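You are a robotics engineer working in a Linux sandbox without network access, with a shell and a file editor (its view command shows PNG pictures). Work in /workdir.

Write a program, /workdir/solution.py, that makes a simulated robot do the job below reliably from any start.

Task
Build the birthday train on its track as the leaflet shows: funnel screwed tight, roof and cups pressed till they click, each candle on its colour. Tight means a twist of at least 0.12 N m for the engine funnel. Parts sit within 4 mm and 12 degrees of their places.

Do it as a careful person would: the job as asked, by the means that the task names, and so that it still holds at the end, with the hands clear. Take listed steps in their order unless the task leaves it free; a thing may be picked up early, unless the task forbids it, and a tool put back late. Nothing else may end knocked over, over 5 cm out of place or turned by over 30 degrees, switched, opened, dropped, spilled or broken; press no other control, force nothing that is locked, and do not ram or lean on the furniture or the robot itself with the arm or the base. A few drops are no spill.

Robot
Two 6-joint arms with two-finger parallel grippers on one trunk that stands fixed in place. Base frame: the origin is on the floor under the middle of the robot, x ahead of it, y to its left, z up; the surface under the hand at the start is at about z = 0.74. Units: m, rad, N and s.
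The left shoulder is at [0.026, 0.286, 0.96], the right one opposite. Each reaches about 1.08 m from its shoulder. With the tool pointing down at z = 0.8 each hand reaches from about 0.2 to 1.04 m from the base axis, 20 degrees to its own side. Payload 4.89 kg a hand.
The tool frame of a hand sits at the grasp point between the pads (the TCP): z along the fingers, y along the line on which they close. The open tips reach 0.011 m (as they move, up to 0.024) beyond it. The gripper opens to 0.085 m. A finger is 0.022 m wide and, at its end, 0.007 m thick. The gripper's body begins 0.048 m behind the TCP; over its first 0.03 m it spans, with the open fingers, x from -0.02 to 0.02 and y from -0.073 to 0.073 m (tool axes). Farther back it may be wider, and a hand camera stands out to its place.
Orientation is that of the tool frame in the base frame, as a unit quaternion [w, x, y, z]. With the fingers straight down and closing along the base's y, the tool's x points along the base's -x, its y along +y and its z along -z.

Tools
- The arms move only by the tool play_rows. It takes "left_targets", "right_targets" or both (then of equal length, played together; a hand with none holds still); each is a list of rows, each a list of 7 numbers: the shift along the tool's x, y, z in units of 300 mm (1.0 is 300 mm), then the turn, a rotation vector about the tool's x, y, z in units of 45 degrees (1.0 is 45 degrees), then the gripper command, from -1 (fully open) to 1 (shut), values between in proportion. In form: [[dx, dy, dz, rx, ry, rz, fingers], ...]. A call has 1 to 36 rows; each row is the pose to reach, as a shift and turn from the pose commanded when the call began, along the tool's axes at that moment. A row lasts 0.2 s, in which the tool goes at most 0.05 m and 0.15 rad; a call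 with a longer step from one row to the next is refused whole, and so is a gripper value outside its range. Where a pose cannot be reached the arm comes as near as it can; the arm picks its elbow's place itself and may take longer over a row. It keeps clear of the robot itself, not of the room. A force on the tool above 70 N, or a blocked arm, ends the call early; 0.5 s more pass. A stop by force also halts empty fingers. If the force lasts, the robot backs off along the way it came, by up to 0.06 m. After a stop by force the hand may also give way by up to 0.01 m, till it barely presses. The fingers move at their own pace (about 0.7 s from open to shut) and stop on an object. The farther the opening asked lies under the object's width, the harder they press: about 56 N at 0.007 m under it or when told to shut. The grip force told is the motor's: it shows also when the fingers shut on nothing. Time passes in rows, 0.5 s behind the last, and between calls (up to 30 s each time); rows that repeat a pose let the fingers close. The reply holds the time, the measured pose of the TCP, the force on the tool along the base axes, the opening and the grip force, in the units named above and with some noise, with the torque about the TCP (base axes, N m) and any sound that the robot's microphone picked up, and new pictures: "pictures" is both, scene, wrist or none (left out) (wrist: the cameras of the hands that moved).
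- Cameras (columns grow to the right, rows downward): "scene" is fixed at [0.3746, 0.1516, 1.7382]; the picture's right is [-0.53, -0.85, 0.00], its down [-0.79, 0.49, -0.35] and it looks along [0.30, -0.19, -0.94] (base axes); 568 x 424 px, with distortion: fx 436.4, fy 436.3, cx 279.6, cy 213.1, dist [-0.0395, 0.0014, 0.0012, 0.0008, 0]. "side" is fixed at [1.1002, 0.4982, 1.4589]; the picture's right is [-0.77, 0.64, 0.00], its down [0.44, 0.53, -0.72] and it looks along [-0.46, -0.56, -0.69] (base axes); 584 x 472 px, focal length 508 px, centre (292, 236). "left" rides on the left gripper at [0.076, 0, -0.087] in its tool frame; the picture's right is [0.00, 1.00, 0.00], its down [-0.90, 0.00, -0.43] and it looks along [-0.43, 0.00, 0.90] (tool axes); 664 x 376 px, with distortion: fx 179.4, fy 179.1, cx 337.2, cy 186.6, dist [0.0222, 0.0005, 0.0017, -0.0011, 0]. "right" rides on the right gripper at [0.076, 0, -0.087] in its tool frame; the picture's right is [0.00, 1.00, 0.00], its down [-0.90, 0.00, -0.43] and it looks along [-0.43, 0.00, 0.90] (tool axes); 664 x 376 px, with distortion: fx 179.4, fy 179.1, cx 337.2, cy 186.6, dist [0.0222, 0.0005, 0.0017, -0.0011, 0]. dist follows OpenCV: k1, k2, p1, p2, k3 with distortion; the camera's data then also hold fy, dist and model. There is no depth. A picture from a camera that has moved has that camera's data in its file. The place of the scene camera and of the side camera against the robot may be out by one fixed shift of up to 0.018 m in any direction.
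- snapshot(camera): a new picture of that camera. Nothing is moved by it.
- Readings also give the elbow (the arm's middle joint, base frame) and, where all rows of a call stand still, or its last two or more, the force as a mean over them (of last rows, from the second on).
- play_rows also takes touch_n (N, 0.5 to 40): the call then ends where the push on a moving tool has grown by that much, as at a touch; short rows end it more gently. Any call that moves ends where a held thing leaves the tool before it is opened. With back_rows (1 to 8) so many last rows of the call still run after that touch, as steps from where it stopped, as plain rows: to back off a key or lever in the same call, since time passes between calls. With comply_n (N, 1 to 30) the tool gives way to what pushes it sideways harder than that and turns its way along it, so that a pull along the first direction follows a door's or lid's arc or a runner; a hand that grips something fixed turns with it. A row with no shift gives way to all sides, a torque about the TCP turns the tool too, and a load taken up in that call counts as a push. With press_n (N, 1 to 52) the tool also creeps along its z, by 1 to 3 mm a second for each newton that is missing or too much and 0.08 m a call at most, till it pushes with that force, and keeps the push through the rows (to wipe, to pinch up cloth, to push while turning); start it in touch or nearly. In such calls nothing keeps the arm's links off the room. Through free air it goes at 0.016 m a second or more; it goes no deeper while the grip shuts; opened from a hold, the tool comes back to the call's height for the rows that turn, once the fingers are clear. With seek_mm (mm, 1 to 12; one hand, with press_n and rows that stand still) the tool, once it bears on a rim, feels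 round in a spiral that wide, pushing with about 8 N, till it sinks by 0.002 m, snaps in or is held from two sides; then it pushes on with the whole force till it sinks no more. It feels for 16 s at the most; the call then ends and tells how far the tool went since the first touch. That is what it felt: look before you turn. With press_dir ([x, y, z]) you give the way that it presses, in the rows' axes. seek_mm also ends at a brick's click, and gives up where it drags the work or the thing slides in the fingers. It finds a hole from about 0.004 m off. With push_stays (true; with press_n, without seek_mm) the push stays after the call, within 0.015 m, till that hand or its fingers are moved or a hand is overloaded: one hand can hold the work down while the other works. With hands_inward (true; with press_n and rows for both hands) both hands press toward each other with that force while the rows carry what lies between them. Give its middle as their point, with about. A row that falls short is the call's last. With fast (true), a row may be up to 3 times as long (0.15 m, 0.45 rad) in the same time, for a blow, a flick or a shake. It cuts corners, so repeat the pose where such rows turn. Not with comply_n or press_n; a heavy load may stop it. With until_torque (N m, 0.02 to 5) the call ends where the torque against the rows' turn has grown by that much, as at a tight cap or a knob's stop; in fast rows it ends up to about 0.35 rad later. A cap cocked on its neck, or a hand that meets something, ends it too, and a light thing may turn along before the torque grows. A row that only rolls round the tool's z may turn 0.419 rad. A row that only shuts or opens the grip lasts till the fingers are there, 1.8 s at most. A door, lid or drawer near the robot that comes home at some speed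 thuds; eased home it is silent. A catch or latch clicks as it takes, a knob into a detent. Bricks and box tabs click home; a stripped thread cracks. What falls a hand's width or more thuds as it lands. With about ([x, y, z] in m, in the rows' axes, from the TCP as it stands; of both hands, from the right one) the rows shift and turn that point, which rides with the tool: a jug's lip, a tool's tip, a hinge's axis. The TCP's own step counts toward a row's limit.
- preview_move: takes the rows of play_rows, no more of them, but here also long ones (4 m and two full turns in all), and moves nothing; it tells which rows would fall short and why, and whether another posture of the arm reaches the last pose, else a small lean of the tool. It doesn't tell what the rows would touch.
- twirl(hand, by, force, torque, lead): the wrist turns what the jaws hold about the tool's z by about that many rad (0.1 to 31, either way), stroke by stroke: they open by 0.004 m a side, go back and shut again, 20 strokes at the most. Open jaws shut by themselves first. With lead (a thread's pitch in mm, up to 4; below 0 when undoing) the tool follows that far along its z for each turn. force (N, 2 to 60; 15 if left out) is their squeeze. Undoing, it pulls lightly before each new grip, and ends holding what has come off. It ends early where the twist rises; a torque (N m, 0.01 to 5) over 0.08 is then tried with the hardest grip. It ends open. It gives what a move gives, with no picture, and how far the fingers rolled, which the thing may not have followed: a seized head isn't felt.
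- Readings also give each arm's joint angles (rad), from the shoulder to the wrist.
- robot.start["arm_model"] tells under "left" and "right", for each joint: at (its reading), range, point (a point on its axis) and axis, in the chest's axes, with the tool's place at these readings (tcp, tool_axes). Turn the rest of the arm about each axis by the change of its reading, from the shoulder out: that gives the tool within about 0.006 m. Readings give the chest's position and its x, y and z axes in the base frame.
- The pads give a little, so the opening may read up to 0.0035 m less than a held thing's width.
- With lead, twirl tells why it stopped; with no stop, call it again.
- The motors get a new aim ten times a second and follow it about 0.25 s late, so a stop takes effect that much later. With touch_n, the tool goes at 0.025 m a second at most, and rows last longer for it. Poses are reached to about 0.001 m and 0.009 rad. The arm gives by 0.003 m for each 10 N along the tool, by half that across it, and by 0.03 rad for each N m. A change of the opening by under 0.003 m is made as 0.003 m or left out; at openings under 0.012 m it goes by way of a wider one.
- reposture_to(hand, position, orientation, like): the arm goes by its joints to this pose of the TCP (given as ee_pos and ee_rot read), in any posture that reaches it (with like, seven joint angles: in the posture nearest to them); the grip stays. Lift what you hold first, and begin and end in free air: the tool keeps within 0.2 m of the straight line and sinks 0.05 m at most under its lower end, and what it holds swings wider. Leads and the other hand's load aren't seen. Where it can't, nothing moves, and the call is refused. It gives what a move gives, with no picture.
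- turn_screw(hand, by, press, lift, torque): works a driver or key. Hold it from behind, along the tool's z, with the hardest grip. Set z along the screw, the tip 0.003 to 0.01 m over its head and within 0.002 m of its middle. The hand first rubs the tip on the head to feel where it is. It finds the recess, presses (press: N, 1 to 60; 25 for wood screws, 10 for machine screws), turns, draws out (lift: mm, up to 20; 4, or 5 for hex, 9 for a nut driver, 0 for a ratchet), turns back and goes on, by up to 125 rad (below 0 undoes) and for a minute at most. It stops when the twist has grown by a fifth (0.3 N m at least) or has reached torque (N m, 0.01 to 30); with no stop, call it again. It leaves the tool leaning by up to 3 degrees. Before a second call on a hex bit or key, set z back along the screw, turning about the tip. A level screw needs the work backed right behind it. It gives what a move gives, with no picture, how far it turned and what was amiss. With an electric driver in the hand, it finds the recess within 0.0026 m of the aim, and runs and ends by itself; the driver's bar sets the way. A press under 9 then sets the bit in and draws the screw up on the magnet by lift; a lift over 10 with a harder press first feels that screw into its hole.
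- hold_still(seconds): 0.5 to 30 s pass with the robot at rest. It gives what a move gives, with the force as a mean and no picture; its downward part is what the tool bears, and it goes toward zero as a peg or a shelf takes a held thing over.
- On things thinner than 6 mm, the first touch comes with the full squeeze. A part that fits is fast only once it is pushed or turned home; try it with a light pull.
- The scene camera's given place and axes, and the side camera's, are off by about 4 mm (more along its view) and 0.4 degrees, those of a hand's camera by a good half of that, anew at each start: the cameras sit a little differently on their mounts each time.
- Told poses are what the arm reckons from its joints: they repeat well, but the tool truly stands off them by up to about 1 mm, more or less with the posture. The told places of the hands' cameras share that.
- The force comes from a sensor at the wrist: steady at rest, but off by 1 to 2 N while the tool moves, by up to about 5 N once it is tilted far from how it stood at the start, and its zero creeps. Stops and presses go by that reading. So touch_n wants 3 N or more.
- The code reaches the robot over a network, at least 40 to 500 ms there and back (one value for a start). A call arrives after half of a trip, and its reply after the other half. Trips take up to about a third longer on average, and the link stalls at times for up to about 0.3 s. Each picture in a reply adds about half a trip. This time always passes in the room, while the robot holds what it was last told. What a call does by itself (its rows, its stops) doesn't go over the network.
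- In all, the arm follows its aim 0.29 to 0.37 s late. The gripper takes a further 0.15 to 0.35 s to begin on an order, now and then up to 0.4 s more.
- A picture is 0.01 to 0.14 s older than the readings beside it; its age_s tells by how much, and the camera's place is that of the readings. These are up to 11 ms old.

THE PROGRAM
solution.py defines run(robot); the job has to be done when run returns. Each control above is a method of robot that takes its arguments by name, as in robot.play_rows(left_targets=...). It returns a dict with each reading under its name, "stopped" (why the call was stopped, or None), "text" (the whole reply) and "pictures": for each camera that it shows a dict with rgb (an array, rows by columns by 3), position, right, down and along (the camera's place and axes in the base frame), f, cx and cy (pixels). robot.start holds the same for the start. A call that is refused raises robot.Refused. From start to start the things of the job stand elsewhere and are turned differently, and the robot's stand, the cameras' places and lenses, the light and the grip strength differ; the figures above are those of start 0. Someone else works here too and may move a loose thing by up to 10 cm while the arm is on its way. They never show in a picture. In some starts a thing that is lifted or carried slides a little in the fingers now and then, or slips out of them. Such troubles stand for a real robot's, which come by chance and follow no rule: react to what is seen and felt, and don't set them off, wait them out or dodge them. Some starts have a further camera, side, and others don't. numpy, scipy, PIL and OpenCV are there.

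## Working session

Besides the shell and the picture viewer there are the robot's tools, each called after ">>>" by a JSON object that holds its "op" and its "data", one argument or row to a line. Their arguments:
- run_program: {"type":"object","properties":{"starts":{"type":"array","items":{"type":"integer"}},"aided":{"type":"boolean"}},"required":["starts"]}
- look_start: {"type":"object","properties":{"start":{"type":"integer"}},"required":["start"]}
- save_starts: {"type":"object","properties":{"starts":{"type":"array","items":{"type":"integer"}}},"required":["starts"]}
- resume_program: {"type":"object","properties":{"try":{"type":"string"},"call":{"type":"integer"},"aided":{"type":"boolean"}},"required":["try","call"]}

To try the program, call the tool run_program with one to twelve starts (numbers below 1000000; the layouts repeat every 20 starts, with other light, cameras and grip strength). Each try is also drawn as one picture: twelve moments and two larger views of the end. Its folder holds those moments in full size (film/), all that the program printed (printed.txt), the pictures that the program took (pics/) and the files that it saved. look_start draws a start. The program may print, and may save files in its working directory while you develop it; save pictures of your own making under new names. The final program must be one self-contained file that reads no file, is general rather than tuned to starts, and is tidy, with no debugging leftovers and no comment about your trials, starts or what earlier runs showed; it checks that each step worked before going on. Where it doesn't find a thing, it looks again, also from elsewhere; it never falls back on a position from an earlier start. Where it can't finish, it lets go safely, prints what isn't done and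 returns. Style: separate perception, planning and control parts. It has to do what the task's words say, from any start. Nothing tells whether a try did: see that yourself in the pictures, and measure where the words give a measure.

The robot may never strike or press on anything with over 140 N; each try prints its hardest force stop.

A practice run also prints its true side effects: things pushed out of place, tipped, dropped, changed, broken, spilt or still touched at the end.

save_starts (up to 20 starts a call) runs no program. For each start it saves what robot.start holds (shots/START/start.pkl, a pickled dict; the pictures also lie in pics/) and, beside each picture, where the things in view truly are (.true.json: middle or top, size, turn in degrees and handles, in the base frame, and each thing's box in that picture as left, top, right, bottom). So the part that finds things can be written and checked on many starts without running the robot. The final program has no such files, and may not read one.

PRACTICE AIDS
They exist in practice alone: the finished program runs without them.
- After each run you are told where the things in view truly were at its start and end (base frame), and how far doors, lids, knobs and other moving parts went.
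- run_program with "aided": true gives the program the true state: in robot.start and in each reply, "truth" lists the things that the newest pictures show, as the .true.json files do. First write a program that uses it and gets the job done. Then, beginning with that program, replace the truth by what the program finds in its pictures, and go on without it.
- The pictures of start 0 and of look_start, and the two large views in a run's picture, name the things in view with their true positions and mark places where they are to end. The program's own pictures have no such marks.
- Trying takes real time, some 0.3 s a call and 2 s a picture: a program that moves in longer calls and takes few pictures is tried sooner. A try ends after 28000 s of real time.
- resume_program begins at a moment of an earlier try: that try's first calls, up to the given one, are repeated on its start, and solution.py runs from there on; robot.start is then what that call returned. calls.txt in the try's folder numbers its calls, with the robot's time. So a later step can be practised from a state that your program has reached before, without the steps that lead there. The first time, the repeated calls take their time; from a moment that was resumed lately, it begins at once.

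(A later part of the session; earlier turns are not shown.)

View /workdir/runs/041_start5005/film.png

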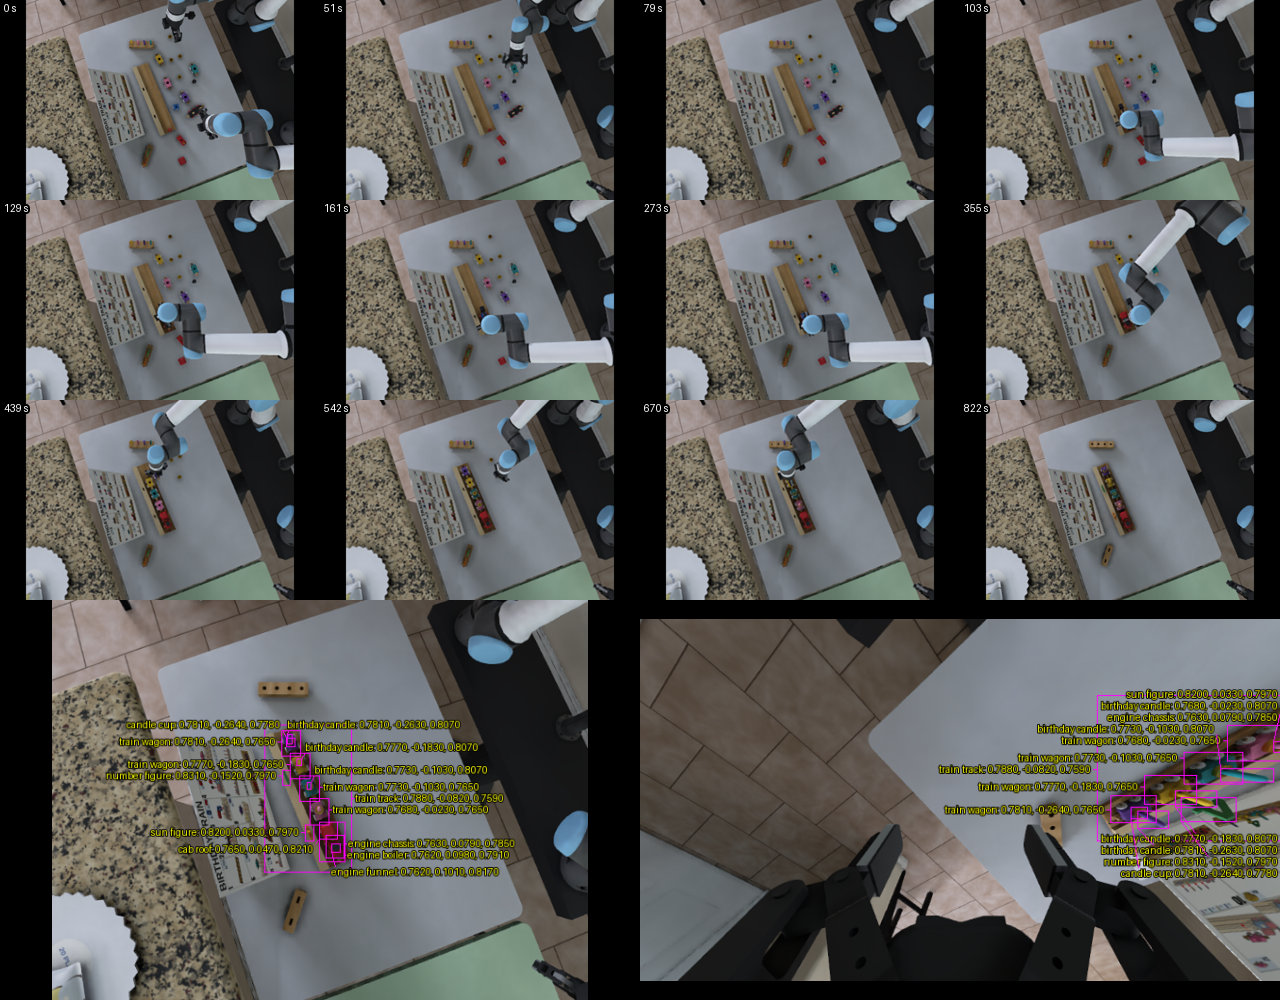

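>>> {"op": "run_program", "data": {
  "starts": [5010,5011,5012,5013,5014,5015,5016,5017,5018,5019]
}}

```text
start 5010: the program ran to its end; ended at 849 s after 326 calls; force stops 0; side effects: none; picture: runs/042_start5010/film.png
truly, at the start (base frame, m): train track middle [0.746, 0.017, 0.759], turned -90.0 degrees; engine chassis middle [0.623, 0.122, 0.774], turned -95.0 degrees; engine boiler middle [0.773, 0.319, 0.758], turned 52.0 degrees; engine cab middle [0.759, 0.426, 0.76], turned -11.0 degrees; train wagon middle [0.497, -0.333, 0.754], turned 34.0 degrees; birthday candle middle [0.684, -0.314, 0.78], turned -101.0 degrees; train wagon middle [0.445, 0.134, 0.754], turned -91.0 degrees; birthday candle middle [0.602, -0.299, 0.78], turned -101.0 degrees; train wagon middle [0.587, -0.038, 0.754], turned -55.0 degrees; birthday candle middle [0.725, -0.322, 0.78], turned -101.0 degrees; train wagon middle [0.439, 0.019, 0.754], turned -75.0 degrees; birthday candle middle [0.643, -0.307, 0.78], turned -101.0 degrees; sun figure middle [0.909, 0.366, 0.791], turned -119.0 degrees; number figure middle [0.878, 0.309, 0.791], turned -119.0 degrees; engine funnel middle [0.52, 0.41, 0.754], turned -121.0 degrees; cab roof middle [0.504, 0.275, 0.747], turned -32.0 degrees
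truly, at the end (base frame, m): train track middle [0.746, 0.017, 0.759], turned -90.0 degrees; engine chassis middle [0.73, 0.179, 0.785], turned -90.0 degrees; engine boiler middle [0.73, 0.198, 0.791], turned -90.0 degrees; engine cab middle [0.731, 0.147, 0.793], turned 1.0 degrees; train wagon middle [0.73, 0.077, 0.765], turned -90.0 degrees; birthday candle middle [0.73, 0.076, 0.807], turned -75.0 degrees; train wagon middle [0.729, -0.003, 0.765], turned -89.0 degrees; birthday candle middle [0.729, -0.003, 0.807], turned -73.0 degrees; train wagon middle [0.729, -0.084, 0.765], turned -89.0 degrees; birthday candle middle [0.729, -0.084, 0.807], turned -89.0 degrees; train wagon middle [0.73, -0.164, 0.765], turned -90.0 degrees; birthday candle middle [0.731, -0.165, 0.807], turned -89.0 degrees; sun figure middle [0.785, 0.13, 0.797], turned 90.0 degrees; number figure middle [0.785, -0.055, 0.797], turned -90.0 degrees; engine funnel middle [0.73, 0.201, 0.817], turned -180.0 degrees; cab roof middle [0.73, 0.147, 0.821], turned 0.0 degrees
Done: the train is built

start 5011: the program ran to its end; ended at 858 s after 338 calls; force stops 0; side effects: none; picture: runs/042_start5011/film.png
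truly, at the start (base frame, m): train track middle [0.846, -0.033, 0.759], turned -90.0 degrees; engine chassis middle [0.717, 0.087, 0.774], turned 117.0 degrees; engine boiler middle [0.962, 0.452, 0.758], turned -108.0 degrees; engine cab middle [0.605, 0.201, 0.76], turned -96.0 degrees; train wagon middle [0.71, -0.345, 0.754], turned 97.0 degrees; birthday candle middle [0.892, -0.406, 0.78], turned -88.0 degrees; train wagon middle [0.569, 0.093, 0.754], turned 132.0 degrees; birthday candle middle [0.808, -0.408, 0.78], turned -88.0 degrees; train wagon middle [0.579, -0.017, 0.754], turned -164.0 degrees; birthday candle middle [0.934, -0.404, 0.78], turned -88.0 degrees; train wagon middle [0.582, -0.174, 0.754], turned 76.0 degrees; birthday candle middle [0.85, -0.407, 0.78], turned -88.0 degrees; sun figure middle [0.875, 0.329, 0.791], turned -90.0 degrees; number figure middle [0.875, 0.264, 0.791], turned -90.0 degrees; engine funnel middle [0.66, 0.3, 0.754], turned 34.0 degrees; cab roof middle [0.708, 0.23, 0.747], turned 122.0 degrees
truly, at the end (base frame, m): train track middle [0.846, -0.033, 0.759], turned -90.0 degrees; engine chassis middle [0.83, 0.13, 0.785], turned -89.0 degrees; engine boiler middle [0.83, 0.15, 0.791], turned -89.0 degrees; engine cab middle [0.831, 0.098, 0.793], turned -88.0 degrees; train wagon middle [0.83, 0.028, 0.765], turned -90.0 degrees; birthday candle middle [0.83, 0.029, 0.807], turned -48.0 degrees; train wagon middle [0.829, -0.052, 0.765], turned -90.0 degrees; birthday candle middle [0.829, -0.051, 0.807], turned -60.0 degrees; train wagon middle [0.829, -0.132, 0.765], turned -90.0 degrees; birthday candle middle [0.829, -0.132, 0.807], turned -59.0 degrees; train wagon middle [0.83, -0.212, 0.765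], turned -89.0 degrees; birthday candle middle [0.83, -0.213, 0.807], turned -85.0 degrees; sun figure middle [0.885, 0.08, 0.797], turned 90.0 degrees; number figure middle [0.885, -0.105, 0.797], turned -90.0 degrees; engine funnel middle [0.83, 0.152, 0.817], turned -1.0 degrees; cab roof middle [0.831, 0.098, 0.821], turned 91.0 degrees
Done: the train is built

start 5012: the program ran to its end; ended at 1036 s after 371 calls; force stops 0; side effects: none; picture: runs/042_start5012/film.png
truly, at the start (base frame, m): train track middle [0.796, -0.133, 0.759], turned -90.0 degrees; engine chassis middle [0.615, 0.003, 0.774], turned -86.0 degrees; engine boiler middle [0.639, 0.169, 0.758], turned -65.0 degrees; engine cab middle [0.936, 0.183, 0.76], turned -162.0 degrees; train wagon middle [0.671, -0.151, 0.754], turned -87.0 degrees; birthday candle middle [0.822, -0.483, 0.78], turned -116.0 degrees; train wagon middle [0.512, -0.102, 0.754], turned 156.0 degrees; birthday candle middle [0.746, -0.446, 0.78], turned -116.0 degrees; train wagon middle [0.42, -0.338, 0.754], turned 136.0 degrees; birthday candle middle [0.86, -0.501, 0.78], turned -116.0 degrees; train wagon middle [0.431, 0.112, 0.754], turned -59.0 degrees; birthday candle middle [0.784, -0.465, 0.78], turned -116.0 degrees; sun figure middle [0.763, 0.26, 0.791], turned -128.0 degrees; number figure middle [0.723, 0.209, 0.791], turned -128.0 degrees; engine funnel middle [0.545, 0.061, 0.754], turned 8.0 degrees; cab roof middle [0.561, 0.232, 0.747], turned -143.0 degrees
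truly, at the end (base frame, m): train track middle [0.796, -0.132, 0.759], turned -90.0 degrees; engine chassis middle [0.779, 0.03, 0.785], turned -90.0 degrees; engine boiler middle [0.779, 0.05, 0.791], turned -89.0 degrees; engine cab middle [0.779, -0.001, 0.793], turned -180.0 degrees; train wagon middle [0.778, -0.072, 0.765], turned -90.0 degrees; birthday candle middle [0.778, -0.072, 0.807], turned -90.0 degrees; train wagon middle [0.779, -0.152, 0.765], turned -90.0 degrees; birthday candle middle [0.778, -0.152, 0.807], turned -104.0 degrees; train wagon middle [0.779, -0.231, 0.765], turned -89.0 degrees; birthday candle middle [0.779, -0.231, 0.807], turned -105.0 degrees; train wagon middle [0.78, -0.311, 0.765], turned -89.0 degrees; birthday candle middle [0.779, -0.311, 0.807], turned -103.0 degrees; sun figure middle [0.834, -0.019, 0.797], turned 90.0 degrees; number figure middle [0.835, -0.204, 0.797], turned -90.0 degrees; engine funnel middle [0.779, 0.052, 0.817], turned -14.0 degrees; cab roof middle [0.779, -0.002, 0.821], turned 180.0 degrees
Setback: the chassis slipped out of the fingers
Setback: the teal wagon slipped out of the fingers
Setback: the yellow wagon slipped out of the fingers
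Done: the train is built

start 5013: the program ran to its end; ended at 842 s after 335 calls; force stops 0; side effects: none; picture: runs/042_start5013/film.png
truly, at the start (base frame, m): train track middle [0.749, -0.01, 0.759], turned -89.0 degrees; engine chassis middle [0.425, 0.289, 0.774], turned 89.0 degrees; engine boiler middle [0.668, 0.376, 0.758], turned 28.0 degrees; engine cab middle [0.677, 0.306, 0.76], turned 71.0 degrees; train wagon middle [0.48, -0.188, 0.754], turned -89.0 degrees; birthday candle middle [0.743, -0.326, 0.78], turned -92.0 degrees; train wagon middle [0.545, 0.025, 0.754], turned -10.0 degrees; birthday candle middle [0.659, -0.323, 0.78], turned -92.0 degrees; train wagon middle [0.621, -0.171, 0.754], turned -126.0 degrees; birthday candle middle [0.785, -0.328, 0.78], turned -92.0 degrees; train wagon middle [0.552, 0.254, 0.754], turned -29.0 degrees; birthday candle middle [0.701, -0.325, 0.78], turned -92.0 degrees; sun figure middle [0.755, 0.403, 0.791], turned -72.0 degrees; number figure middle [0.775, 0.341, 0.791], turned -72.0 degrees; engine funnel middle [0.636, 0.233, 0.754], turned -179.0 degrees; cab roof middle [0.58, 0.423, 0.747], turned -160.0 degrees
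truly, at the end (base frame, m): train track middle [0.749, -0.01, 0.759], turned -89.0 degrees; engine chassis middle [0.731, 0.153, 0.785], turned -88.0 degrees; engine boiler middle [0.731, 0.173, 0.791], turned -89.0 degrees; engine cab middle [0.732, 0.122, 0.793], turned 92.0 degrees; train wagon middle [0.732, 0.052, 0.765], turned -90.0 degrees; birthday candle middle [0.732, 0.052, 0.807], turned -59.0 degrees; train wagon middle [0.733, -0.029, 0.765], turned -88.0 degrees; birthday candle middle [0.733, -0.028, 0.807], turned -81.0 degrees; train wagon middle [0.735, -0.109, 0.765], turned -89.0 degrees; birthday candle middle [0.735, -0.11, 0.807], turned -71.0 degrees; train wagon middle [0.736, -0.19, 0.765], turned -89.0 degrees; birthday candle middle [0.736, -0.191, 0.807], turned -90.0 degrees; sun figure middle [0.787, 0.104, 0.797], turned -89.0 degrees; number figure middle [0.79, -0.081, 0.797], turned -89.0 degrees; engine funnel middle [0.731, 0.175, 0.817], turned 156.0 degrees; cab roof middle [0.732, 0.121, 0.821], turned -178.0 degrees
Done: the train is built

start 5014: the program ran to its end; ended at 912 s after 353 calls; force stops 0; side effects: none; picture: runs/042_start5014/film.png
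truly, at the start (base frame, m): train track middle [0.89, -0.157, 0.759], turned -91.0 degrees; engine chassis middle [0.792, 0.357, 0.774], turned -130.0 degrees; engine boiler middle [0.564, 0.182, 0.758], turned -106.0 degrees; engine cab middle [0.648, 0.194, 0.76], turned 109.0 degrees; train wagon middle [1.082, -0.405, 0.754], turned 21.0 degrees; birthday candle middle [0.811, -0.446, 0.78], turned -91.0 degrees; train wagon middle [0.584, -0.08, 0.754], turned -4.0 degrees; birthday candle middle [0.727, -0.445, 0.78], turned -91.0 degrees; train wagon middle [0.676, -0.273, 0.754], turned -84.0 degrees; birthday candle middle [0.853, -0.446, 0.78], turned -91.0 degrees; train wagon middle [0.721, -0.019, 0.754], turned 10.0 degrees; birthday candle middle [0.769, -0.445, 0.78], turned -91.0 degrees; sun figure middle [0.909, 0.211, 0.791], turned -77.0 degrees; number figure middle [0.924, 0.147, 0.791], turned -77.0 degrees; engine funnel middle [0.772, 0.171, 0.754], turned 47.0 degrees; cab roof middle [0.897, 0.305, 0.747], turned -97.0 degrees
truly, at the end (base frame, m): train track middle [0.89, -0.157, 0.759], turned -91.0 degrees; engine chassis middle [0.876, 0.007, 0.785], turned -90.0 degrees; engine boiler middle [0.876, 0.026, 0.791], turned -90.0 degrees; engine cab middle [0.877, -0.026, 0.793], turned -179.0 degrees; train wagon middle [0.875, -0.095, 0.765], turned -91.0 degrees; birthday candle middle [0.875, -0.095, 0.807], turned -61.0 degrees; train wagon middle [0.875, -0.175, 0.765], turned -90.0 degrees; birthday candle middle [0.875, -0.175, 0.807], turned -60.0 degrees; train wagon middle [0.873, -0.256, 0.765], turned -91.0 degrees; birthday candle middle [0.873, -0.256, 0.807], turned -74.0 degrees; train wagon middle [0.872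, -0.336, 0.765], turned -91.0 degrees; birthday candle middle [0.872, -0.336, 0.807], turned -84.0 degrees; sun figure middle [0.93, -0.045, 0.797], turned -91.0 degrees; number figure middle [0.928, -0.229, 0.797], turned -91.0 degrees; engine funnel middle [0.876, 0.028, 0.817], turned 24.0 degrees; cab roof middle [0.876, -0.026, 0.821], turned 1.0 degrees
Done: the train is built

start 5015: the program ran to its end; ended at 802 s after 338 calls; force stops 0; side effects: none; picture: runs/042_start5015/film.png
truly, at the start (base frame, m): train track middle [0.746, -0.133, 0.759], turned -90.0 degrees; engine chassis middle [0.572, 0.32, 0.774], turned 131.0 degrees; engine boiler middle [0.5, 0.081, 0.758], turned 165.0 degrees; engine cab middle [0.541, -0.001, 0.76], turned 114.0 degrees; train wagon middle [0.48, -0.211, 0.754], turned 122.0 degrees; birthday candle middle [0.692, -0.437, 0.78], turned -70.0 degrees; train wagon middle [0.627, 0.161, 0.754], turned 91.0 degrees; birthday candle middle [0.614, -0.466, 0.78], turned -70.0 degrees; train wagon middle [0.594, -0.314, 0.754], turned 102.0 degrees; birthday candle middle [0.732, -0.423, 0.78], turned -70.0 degrees; train wagon middle [0.636, -0.113, 0.754], turned 74.0 degrees; birthday candle middle [0.653, -0.452, 0.78], turned -70.0 degrees; sun figure middle [0.726, 0.25, 0.791], turned -105.0 degrees; number figure middle [0.709, 0.187, 0.791], turned -105.0 degrees; engine funnel middle [0.541, 0.179, 0.754], turned 35.0 degrees; cab roof middle [0.475, -0.08, 0.747], turned -55.0 degrees
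truly, at the end (base frame, m): train track middle [0.746, -0.133, 0.759], turned -90.0 degrees; engine chassis middle [0.731, 0.03, 0.785], turned -89.0 degrees; engine boiler middle [0.73, 0.049, 0.791], turned -89.0 degrees; engine cab middle [0.732, -0.002, 0.793], turned 91.0 degrees; train wagon middle [0.731, -0.072, 0.765], turned -91.0 degrees; birthday candle middle [0.73, -0.072, 0.807], turned -39.0 degrees; train wagon middle [0.729, -0.152, 0.765], turned -90.0 degrees; birthday candle middle [0.729, -0.152, 0.807], turned -46.0 degrees; train wagon middle [0.73, -0.232, 0.765], turned -89.0 degrees; birthday candle middle [0.73, -0.232, 0.807], turned -57.0 degrees; train wagon middle [0.731, -0.312, 0.765], turned -90.0 degrees; birthday candle middle [0.731, -0.313, 0.807], turned -51.0 degrees; sun figure middle [0.786, -0.02, 0.797], turned 90.0 degrees; number figure middle [0.785, -0.205, 0.797], turned -90.0 degrees; engine funnel middle [0.731, 0.052, 0.817], turned 13.0 degrees; cab roof middle [0.732, -0.002, 0.821], turned -89.0 degrees
Done: the train is built

start 5016: the program ran to its end; ended at 851 s after 357 calls; force stops 0; side effects: none; picture: runs/042_start5016/film.png
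truly, at the start (base frame, m): train track middle [0.763, -0.055, 0.759], turned -91.0 degrees; engine chassis middle [0.642, 0.191, 0.774], turned -83.0 degrees; engine boiler middle [0.594, 0.357, 0.758], turned 174.0 degrees; engine cab middle [0.703, 0.337, 0.76], turned 152.0 degrees; train wagon middle [0.65, -0.053, 0.754], turned -105.0 degrees; birthday candle middle [0.819, -0.376, 0.78], turned -83.0 degrees; train wagon middle [0.51, -0.135, 0.754], turned -66.0 degrees; birthday candle middle [0.736, -0.386, 0.78], turned -83.0 degrees; train wagon middle [0.779, -0.51, 0.754], turned 6.0 degrees; birthday candle middle [0.861, -0.371, 0.78], turned -83.0 degrees; train wagon middle [0.419, 0.11, 0.754], turned -148.0 degrees; birthday candle middle [0.778, -0.381, 0.78], turned -83.0 degrees; sun figure middle [0.886, 0.314, 0.791], turned -126.0 degrees; number figure middle [0.848, 0.261, 0.791], turned -126.0 degrees; engine funnel middle [0.724, 0.274, 0.754], turned -25.0 degrees; cab roof middle [0.476, 0.239, 0.747], turned 93.0 degrees
truly, at the end (base frame, m): train track middle [0.763, -0.055, 0.759], turned -91.0 degrees; engine chassis middle [0.751, 0.109, 0.785], turned -91.0 degrees; engine boiler middle [0.751, 0.129, 0.791], turned -90.0 degrees; engine cab middle [0.751, 0.078, 0.793], turned 179.0 degrees; train wagon middle [0.748, 0.008, 0.765], turned -92.0 degrees; birthday candle middle [0.748, 0.008, 0.807], turned -54.0 degrees; train wagon middle [0.746, -0.073, 0.765], turned -90.0 degrees; birthday candle middle [0.745, -0.073, 0.807], turned -59.0 degrees; train wagon middle [0.744, -0.153, 0.765], turned -91.0 degrees; birthday candle middle [0.744, -0.154, 0.807], turned -60.0 degrees; train wagon middle [0.743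, -0.234, 0.765], turned -91.0 degrees; birthday candle middle [0.743, -0.234, 0.807], turned -76.0 degrees; sun figure middle [0.805, 0.057, 0.797], turned 89.0 degrees; number figure middle [0.801, -0.127, 0.797], turned -91.0 degrees; engine funnel middle [0.751, 0.131, 0.817], turned -69.0 degrees; cab roof middle [0.75, 0.077, 0.821], turned 90.0 degrees
Setback: the yellow wagon slipped out of the fingers
Done: the train is built

start 5017: the program ran to its end; ended at 977 s after 357 calls; force stops 0; side effects: none; picture: runs/042_start5017/film.png
truly, at the start (base frame, m): train track middle [0.787, -0.032, 0.759], turned -92.0 degrees; engine chassis middle [0.414, 0.062, 0.774], turned 143.0 degrees; engine boiler middle [0.992, 0.305, 0.758], turned 46.0 degrees; engine cab middle [0.592, 0.35, 0.76], turned -141.0 degrees; train wagon middle [0.669, -0.074, 0.754], turned -85.0 degrees; birthday candle middle [0.744, -0.363, 0.78], turned -87.0 degrees; train wagon middle [0.623, 0.059, 0.754], turned 28.0 degrees; birthday candle middle [0.661, -0.367, 0.78], turned -87.0 degrees; train wagon middle [0.631, -0.456, 0.754], turned 18.0 degrees; birthday candle middle [0.786, -0.362, 0.78], turned -87.0 degrees; train wagon middle [0.682, 0.285, 0.754], turned -135.0 degrees; birthday candle middle [0.703, -0.365, 0.78], turned -87.0 degrees; sun figure middle [0.835, 0.371, 0.791], turned -91.0 degrees; number figure middle [0.834, 0.306, 0.791], turned -91.0 degrees; engine funnel middle [0.547, 0.154, 0.754], turned -79.0 degrees; cab roof middle [0.666, 0.191, 0.747], turned 18.0 degrees
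truly, at the end (base frame, m): train track middle [0.787, -0.032, 0.759], turned -92.0 degrees; engine chassis middle [0.777, 0.132, 0.785], turned -92.0 degrees; engine boiler middle [0.778, 0.151, 0.791], turned -92.0 degrees; engine cab middle [0.777, 0.1, 0.793], turned 178.0 degrees; train wagon middle [0.773, 0.031, 0.765], turned -93.0 degrees; birthday candle middle [0.772, 0.03, 0.807], turned -47.0 degrees; train wagon middle [0.77, -0.049, 0.765], turned -93.0 degrees; birthday candle middle [0.77, -0.05, 0.807], turned -79.0 degrees; train wagon middle [0.766, -0.13, 0.765], turned -92.0 degrees; birthday candle middle [0.766, -0.131, 0.807], turned -80.0 degrees; train wagon middle [0.765, -0.21, 0.765], turned -91.0 degrees; birthday candle middle [0.765, -0.21, 0.807], turned -91.0 degrees; sun figure middle [0.83, 0.079, 0.797], turned 88.0 degrees; number figure middle [0.823, -0.105, 0.797], turned -92.0 degrees; engine funnel middle [0.778, 0.154, 0.817], turned -95.0 degrees; cab roof middle [0.776, 0.1, 0.821], turned -1.0 degrees
Setback: the funnel is not where it was
Done: the train is built

start 5018: the program ran to its end; ended at 303 s after 86 calls; force stops 0; side effects: none; picture: runs/042_start5018/film.png
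truly, at the start (base frame, m): train track middle [0.789, -0.133, 0.759], turned -89.0 degrees; engine chassis middle [0.632, 0.223, 0.774], turned 153.0 degrees; engine boiler middle [0.487, 0.282, 0.758], turned 69.0 degrees; engine cab middle [0.982, 0.192, 0.76], turned 161.0 degrees; train wagon middle [0.496, 0.095, 0.754], turned -60.0 degrees; birthday candle middle [0.798, -0.424, 0.78], turned -88.0 degrees; train wagon middle [0.498, -0.13, 0.754], turned 66.0 degrees; birthday candle middle [0.714, -0.426, 0.78], turned -88.0 degrees; train wagon middle [0.465, -0.016, 0.754], turned 162.0 degrees; birthday candle middle [0.84, -0.423, 0.78], turned -88.0 degrees; train wagon middle [0.666, -0.12, 0.754], turned 64.0 degrees; birthday candle middle [0.756, -0.425, 0.78], turned -88.0 degrees; sun figure middle [0.775, 0.23, 0.791], turned -92.0 degrees; number figure middle [0.773, 0.166, 0.791], turned -92.0 degrees; engine funnel middle [0.978, 0.306, 0.754], turned 59.0 degrees; cab roof middle [0.862, 0.25, 0.747], turned -86.0 degrees
truly, at the end (base frame, m): train track middle [0.789, -0.134, 0.759], turned -89.0 degrees; engine chassis middle [0.77, 0.028, 0.785], turned -88.0 degrees; engine boiler middle [0.487, 0.282, 0.758], turned 69.0 degrees; engine cab middle [1.037, 0.167, 0.759], turned -131.0 degrees; train wagon middle [0.496, 0.095, 0.754], turned -60.0 degrees; birthday candle middle [0.798, -0.424, 0.78], turned -88.0 degrees; train wagon middle [0.498, -0.13, 0.754], turned 66.0 degrees; birthday candle middle [0.714, -0.426, 0.78], turned -88.0 degrees; train wagon middle [0.465, -0.016, 0.754], turned 162.0 degrees; birthday candle middle [0.84, -0.423, 0.78], turned -88.0 degrees; train wagon middle [0.666, -0.12, 0.754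], turned 64.0 degrees; birthday candle middle [0.756, -0.425, 0.78], turned -88.0 degrees; sun figure middle [0.775, 0.23, 0.791], turned -92.0 degrees; number figure middle [0.773, 0.166, 0.791], turned -92.0 degrees; engine funnel middle [0.978, 0.306, 0.754], turned 59.0 degrees; cab roof middle [0.862, 0.25, 0.747], turned -86.0 degrees
Setback: the cab slipped out of the fingers
Setback: the cab can be neither grasped nor dragged
Setback: the cab can be neither grasped nor dragged
Setback: the cab can be neither grasped nor dragged
Setback: the cab can be neither grasped nor dragged
Setback: the cab can be neither grasped nor dragged
Setback: the cab can be neither grasped nor dragged
Setback: the cab can be neither grasped nor dragged
Giving up: Setback('too many setbacks')
Not done: cab, boiler, funnel, roof, pink wagon, teal wagon, yellow wagon, purple wagon, cup 1, cup 2, cup 3, cup 4, pink candle, teal candle, yellow candle, purple candle, number, sun

start 5019: the program ran to its end; ended at 830 s after 349 calls; force stops 0; side effects: none; picture: runs/042_start5019/film.png
truly, at the start (base frame, m): train track middle [0.796, -0.033, 0.759], turned -90.0 degrees; engine chassis middle [0.416, 0.25, 0.774], turned -2.0 degrees; engine boiler middle [0.723, 0.337, 0.758], turned -152.0 degrees; engine cab middle [0.831, 0.436, 0.76], turned 59.0 degrees; train wagon middle [0.61, -0.068, 0.754], turned -66.0 degrees; birthday candle middle [0.828, -0.374, 0.78], turned -96.0 degrees; train wagon middle [0.527, -0.06, 0.754], turned -87.0 degrees; birthday candle middle [0.744, -0.365, 0.78], turned -96.0 degrees; train wagon middle [0.429, -0.117, 0.754], turned 42.0 degrees; birthday candle middle [0.87, -0.378, 0.78], turned -96.0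 degrees; train wagon middle [0.482, 0.104, 0.754], turned 165.0 degrees; birthday candle middle [0.786, -0.369, 0.78], turned -96.0 degrees; sun figure middle [0.822, 0.323, 0.791], turned -96.0 degrees; number figure middle [0.815, 0.258, 0.791], turned -96.0 degrees; engine funnel middle [0.558, 0.372, 0.754], turned 81.0 degrees; cab roof middle [0.965, 0.362, 0.747], turned -72.0 degrees
truly, at the end (base frame, m): train track middle [0.796, -0.033, 0.759], turned -90.0 degrees; engine chassis middle [0.781, 0.131, 0.785], turned -89.0 degrees; engine boiler middle [0.781, 0.15, 0.791], turned -90.0 degrees; engine cab middle [0.782, 0.099, 0.793], turned 91.0 degrees; train wagon middle [0.78, 0.028, 0.765], turned -92.0 degrees; birthday candle middle [0.781, 0.028, 0.807], turned -62.0 degrees; train wagon middle [0.779, -0.052, 0.765], turned -90.0 degrees; birthday candle middle [0.779, -0.052, 0.807], turned -75.0 degrees; train wagon middle [0.779, -0.133, 0.765], turned -89.0 degrees; birthday candle middle [0.779, -0.133, 0.807], turned -69.0 degrees; train wagon middle [0.779, -0.212, 0.765], turned -90.0 degrees; birthday candle middle [0.779, -0.213, 0.807], turned -90.0 degrees; sun figure middle [0.836, 0.081, 0.797], turned 90.0 degrees; number figure middle [0.835, -0.105, 0.797], turned -90.0 degrees; engine funnel middle [0.781, 0.153, 0.817], turned 46.0 degrees; cab roof middle [0.781, 0.099, 0.821], turned -89.0 degrees
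Setback: the number is not where it was
Done: the train is built
```

```bash
cd /workdir && md5sum solution.py old/final_a.py && ls runs | tail -15 && cat runs/042_start5018/printed.txt && wc -l solution.py
```

```text
12575f52f537e826dd8a260c9e06b71a  solution.py
12575f52f537e826dd8a260c9e06b71a  old/final_a.py
041_start5005
041_start5006
041_start5007
041_start5008
041_start5009
042_start5010
042_start5011
042_start5012
042_start5013
042_start5014
042_start5015
042_start5016
042_start5017
042_start5018
042_start5019
Setback: the cab slipped out of the fingers
Setback: the cab can be neither grasped nor dragged
Setback: the cab can be neither grasped nor dragged
Setback: the cab can be neither grasped nor dragged
Setback: the cab can be neither grasped nor dragged
Setback: the cab can be neither grasped nor dragged
Setback: the cab can be neither grasped nor dragged
Setback: the cab can be neither grasped nor dragged
Giving up: Setback('too many setbacks')
Not done: cab, boiler, funnel, roof, pink wagon, teal wagon, yellow wagon, purple wagon, cup 1, cup 2, cup 3, cup 4, pink candle, teal candle, yellow candle, purple candle, number, sun
2376 solution.py
```

View /workdir/runs/042_start5018/film.png

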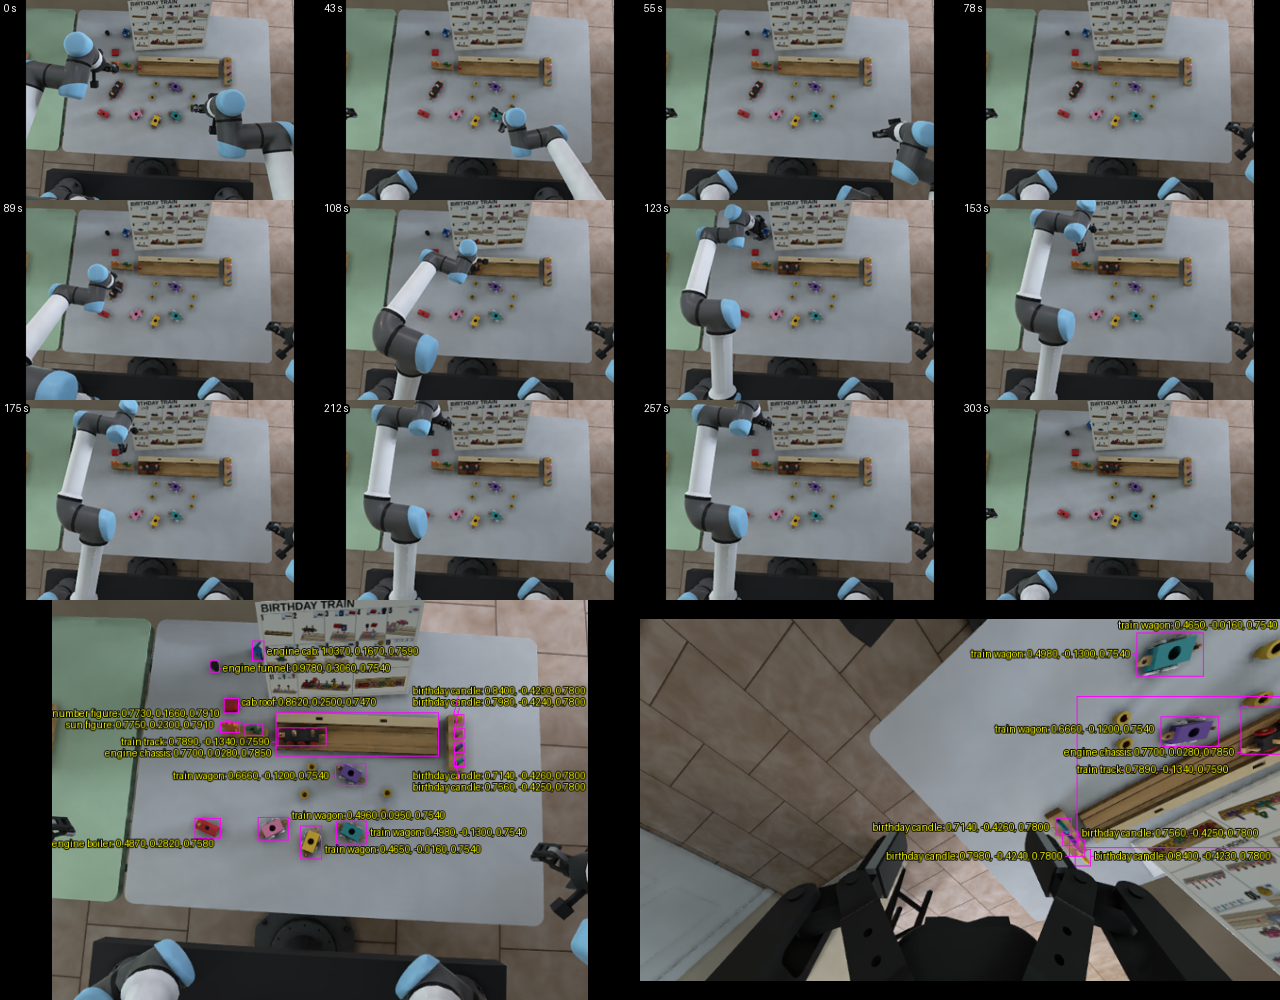

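```bash
cd /workdir && ls runs/042_start5018 runs/042_start5018/film runs/042_start5018/pics | head -120 && cat runs/042_start5018/calls.txt | head -90
```

```text
runs/042_start5018:
calls.txt
film
film.png
pics
printed.txt
solution.py

runs/042_start5018/film:
00_0s.png
01_43s.png
02_55s.png
03_78s.png
04_89s.png
05_108s.png
06_123s.png
07_153s.png
08_175s.png
09_212s.png
10_257s.png
11_303s.png

runs/042_start5018/pics:
000_left.json
000_left.png
000_right.json
000_right.png
000_scene.json
000_scene.png
000_side.json
000_side.png
002_left.json
002_left.png
003_left.json
003_left.png
005_left.json
005_left.png
007_right.json
007_right.png
009_right.json
009_right.png
010_right.json
010_right.png
012_right.json
012_right.png
013_right.json
013_right.png
014_right.json
014_right.png
016_right.json
016_right.png
021_left.json
021_left.png
023_left.json
023_left.png
024_left.json
024_left.png
025_left.json
025_left.png
027_left.json
027_left.png
030_right.json
030_right.png
033_left.json
033_left.png
034_left.json
034_left.png
041_left.json
041_left.png
043_left.json
043_left.png
049_left.json
049_left.png
052_left.json
052_left.png
053_left.json
053_left.png
059_left.json
059_left.png
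060_left.json
060_left.png
061_left.json
061_left.png
063_left.json
063_left.png
064_left.json
064_left.png
065_left.json
065_left.png
066_left.json
066_left.png
068_left.json
068_left.png
069_left.json
069_left.png
070_left.json
070_left.png
071_left.json
071_left.png
073_left.json
073_left.png
075_left.json
075_left.png
076_left.json
076_left.png
077_left.json
077_left.png
078_left.json
078_left.png
082_left.json
082_left.png
083_left.json
083_left.png
084_left.json
084_left.png
085_left.json
085_left.png
087_left.json
087_left.png
088_left.json
1 1.7 s play_rows
2 3.2 s play_rows
3 5.1 s play_rows
4 7.2 s play_rows
5 9.8 s play_rows
6 11.5 s play_rows
7 13.4 s play_rows
8 42.7 s play_rows
9 45.1 s play_rows
10 47.0 s play_rows
11 48.9 s play_rows
12 51.2 s play_rows
13 55.2 s play_rows
14 56.9 s play_rows
15 59.4 s play_rows
16 61.7 s play_rows
17 64.0 s play_rows
18 65.9 s play_rows
19 67.9 s play_rows
20 70.2 s play_rows
21 77.6 s play_rows
22 80.3 s play_rows
23 83.1 s play_rows
24 85.2 s play_rows
25 86.6 s play_rows
26 88.9 s play_rows
27 92.2 s play_rows
28 94.2 s play_rows
29 95.3 s play_rows
30 100.2 s play_rows
31 102.6 s play_rows
32 104.0 s play_rows
33 105.1 s play_rows
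34 108.2 s play_rows
35 109.5 s play_rows
36 110.9 s play_rows
37 115.6 s play_rows
38 117.7 s play_rows
39 119.0 s play_rows
40 121.1 s play_rows
41 123.4 s play_rows
42 125.1 s play_rows
43 126.2 s play_rows
44 127.4 s play_rows
45 129.7 s play_rows
46 132.4 s play_rows
47 134.6 s play_rows
48 136.9 s play_rows
49 139.1 s play_rows
50 143.6 s play_rows
51 146.3 s play_rows
52 148.4 s play_rows
53 150.8 s play_rows
54 153.2 s play_rows
55 165.0 s play_rows
56 167.7 s play_rows
57 169.8 s play_rows
58 172.2 s play_rows
59 174.5 s play_rows
60 186.1 s play_rows
61 188.8 s play_rows
62 191.5 s play_rows
63 193.7 s play_rows
64 196.0 s play_rows
65 198.4 s play_rows
66 211.6 s play_rows
67 214.3 s play_rows
68 216.5 s play_rows
69 218.8 s play_rows
70 221.2 s play_rows
71 234.8 s play_rows
72 237.5 s play_rows
73 239.7 s play_rows
74 242.0 s play_rows
75 244.4 s play_rows
76 257.4 s play_rows
77 260.1 s play_rows
78 262.3 s play_rows
79 264.6 s play_rows
80 267.0 s play_rows
81 280.2 s play_rows
82 283.0 s play_rows
83 285.1 s play_rows
84 287.5 s play_rows
85 289.8 s play_rows
86 303.2 s play_rows
```

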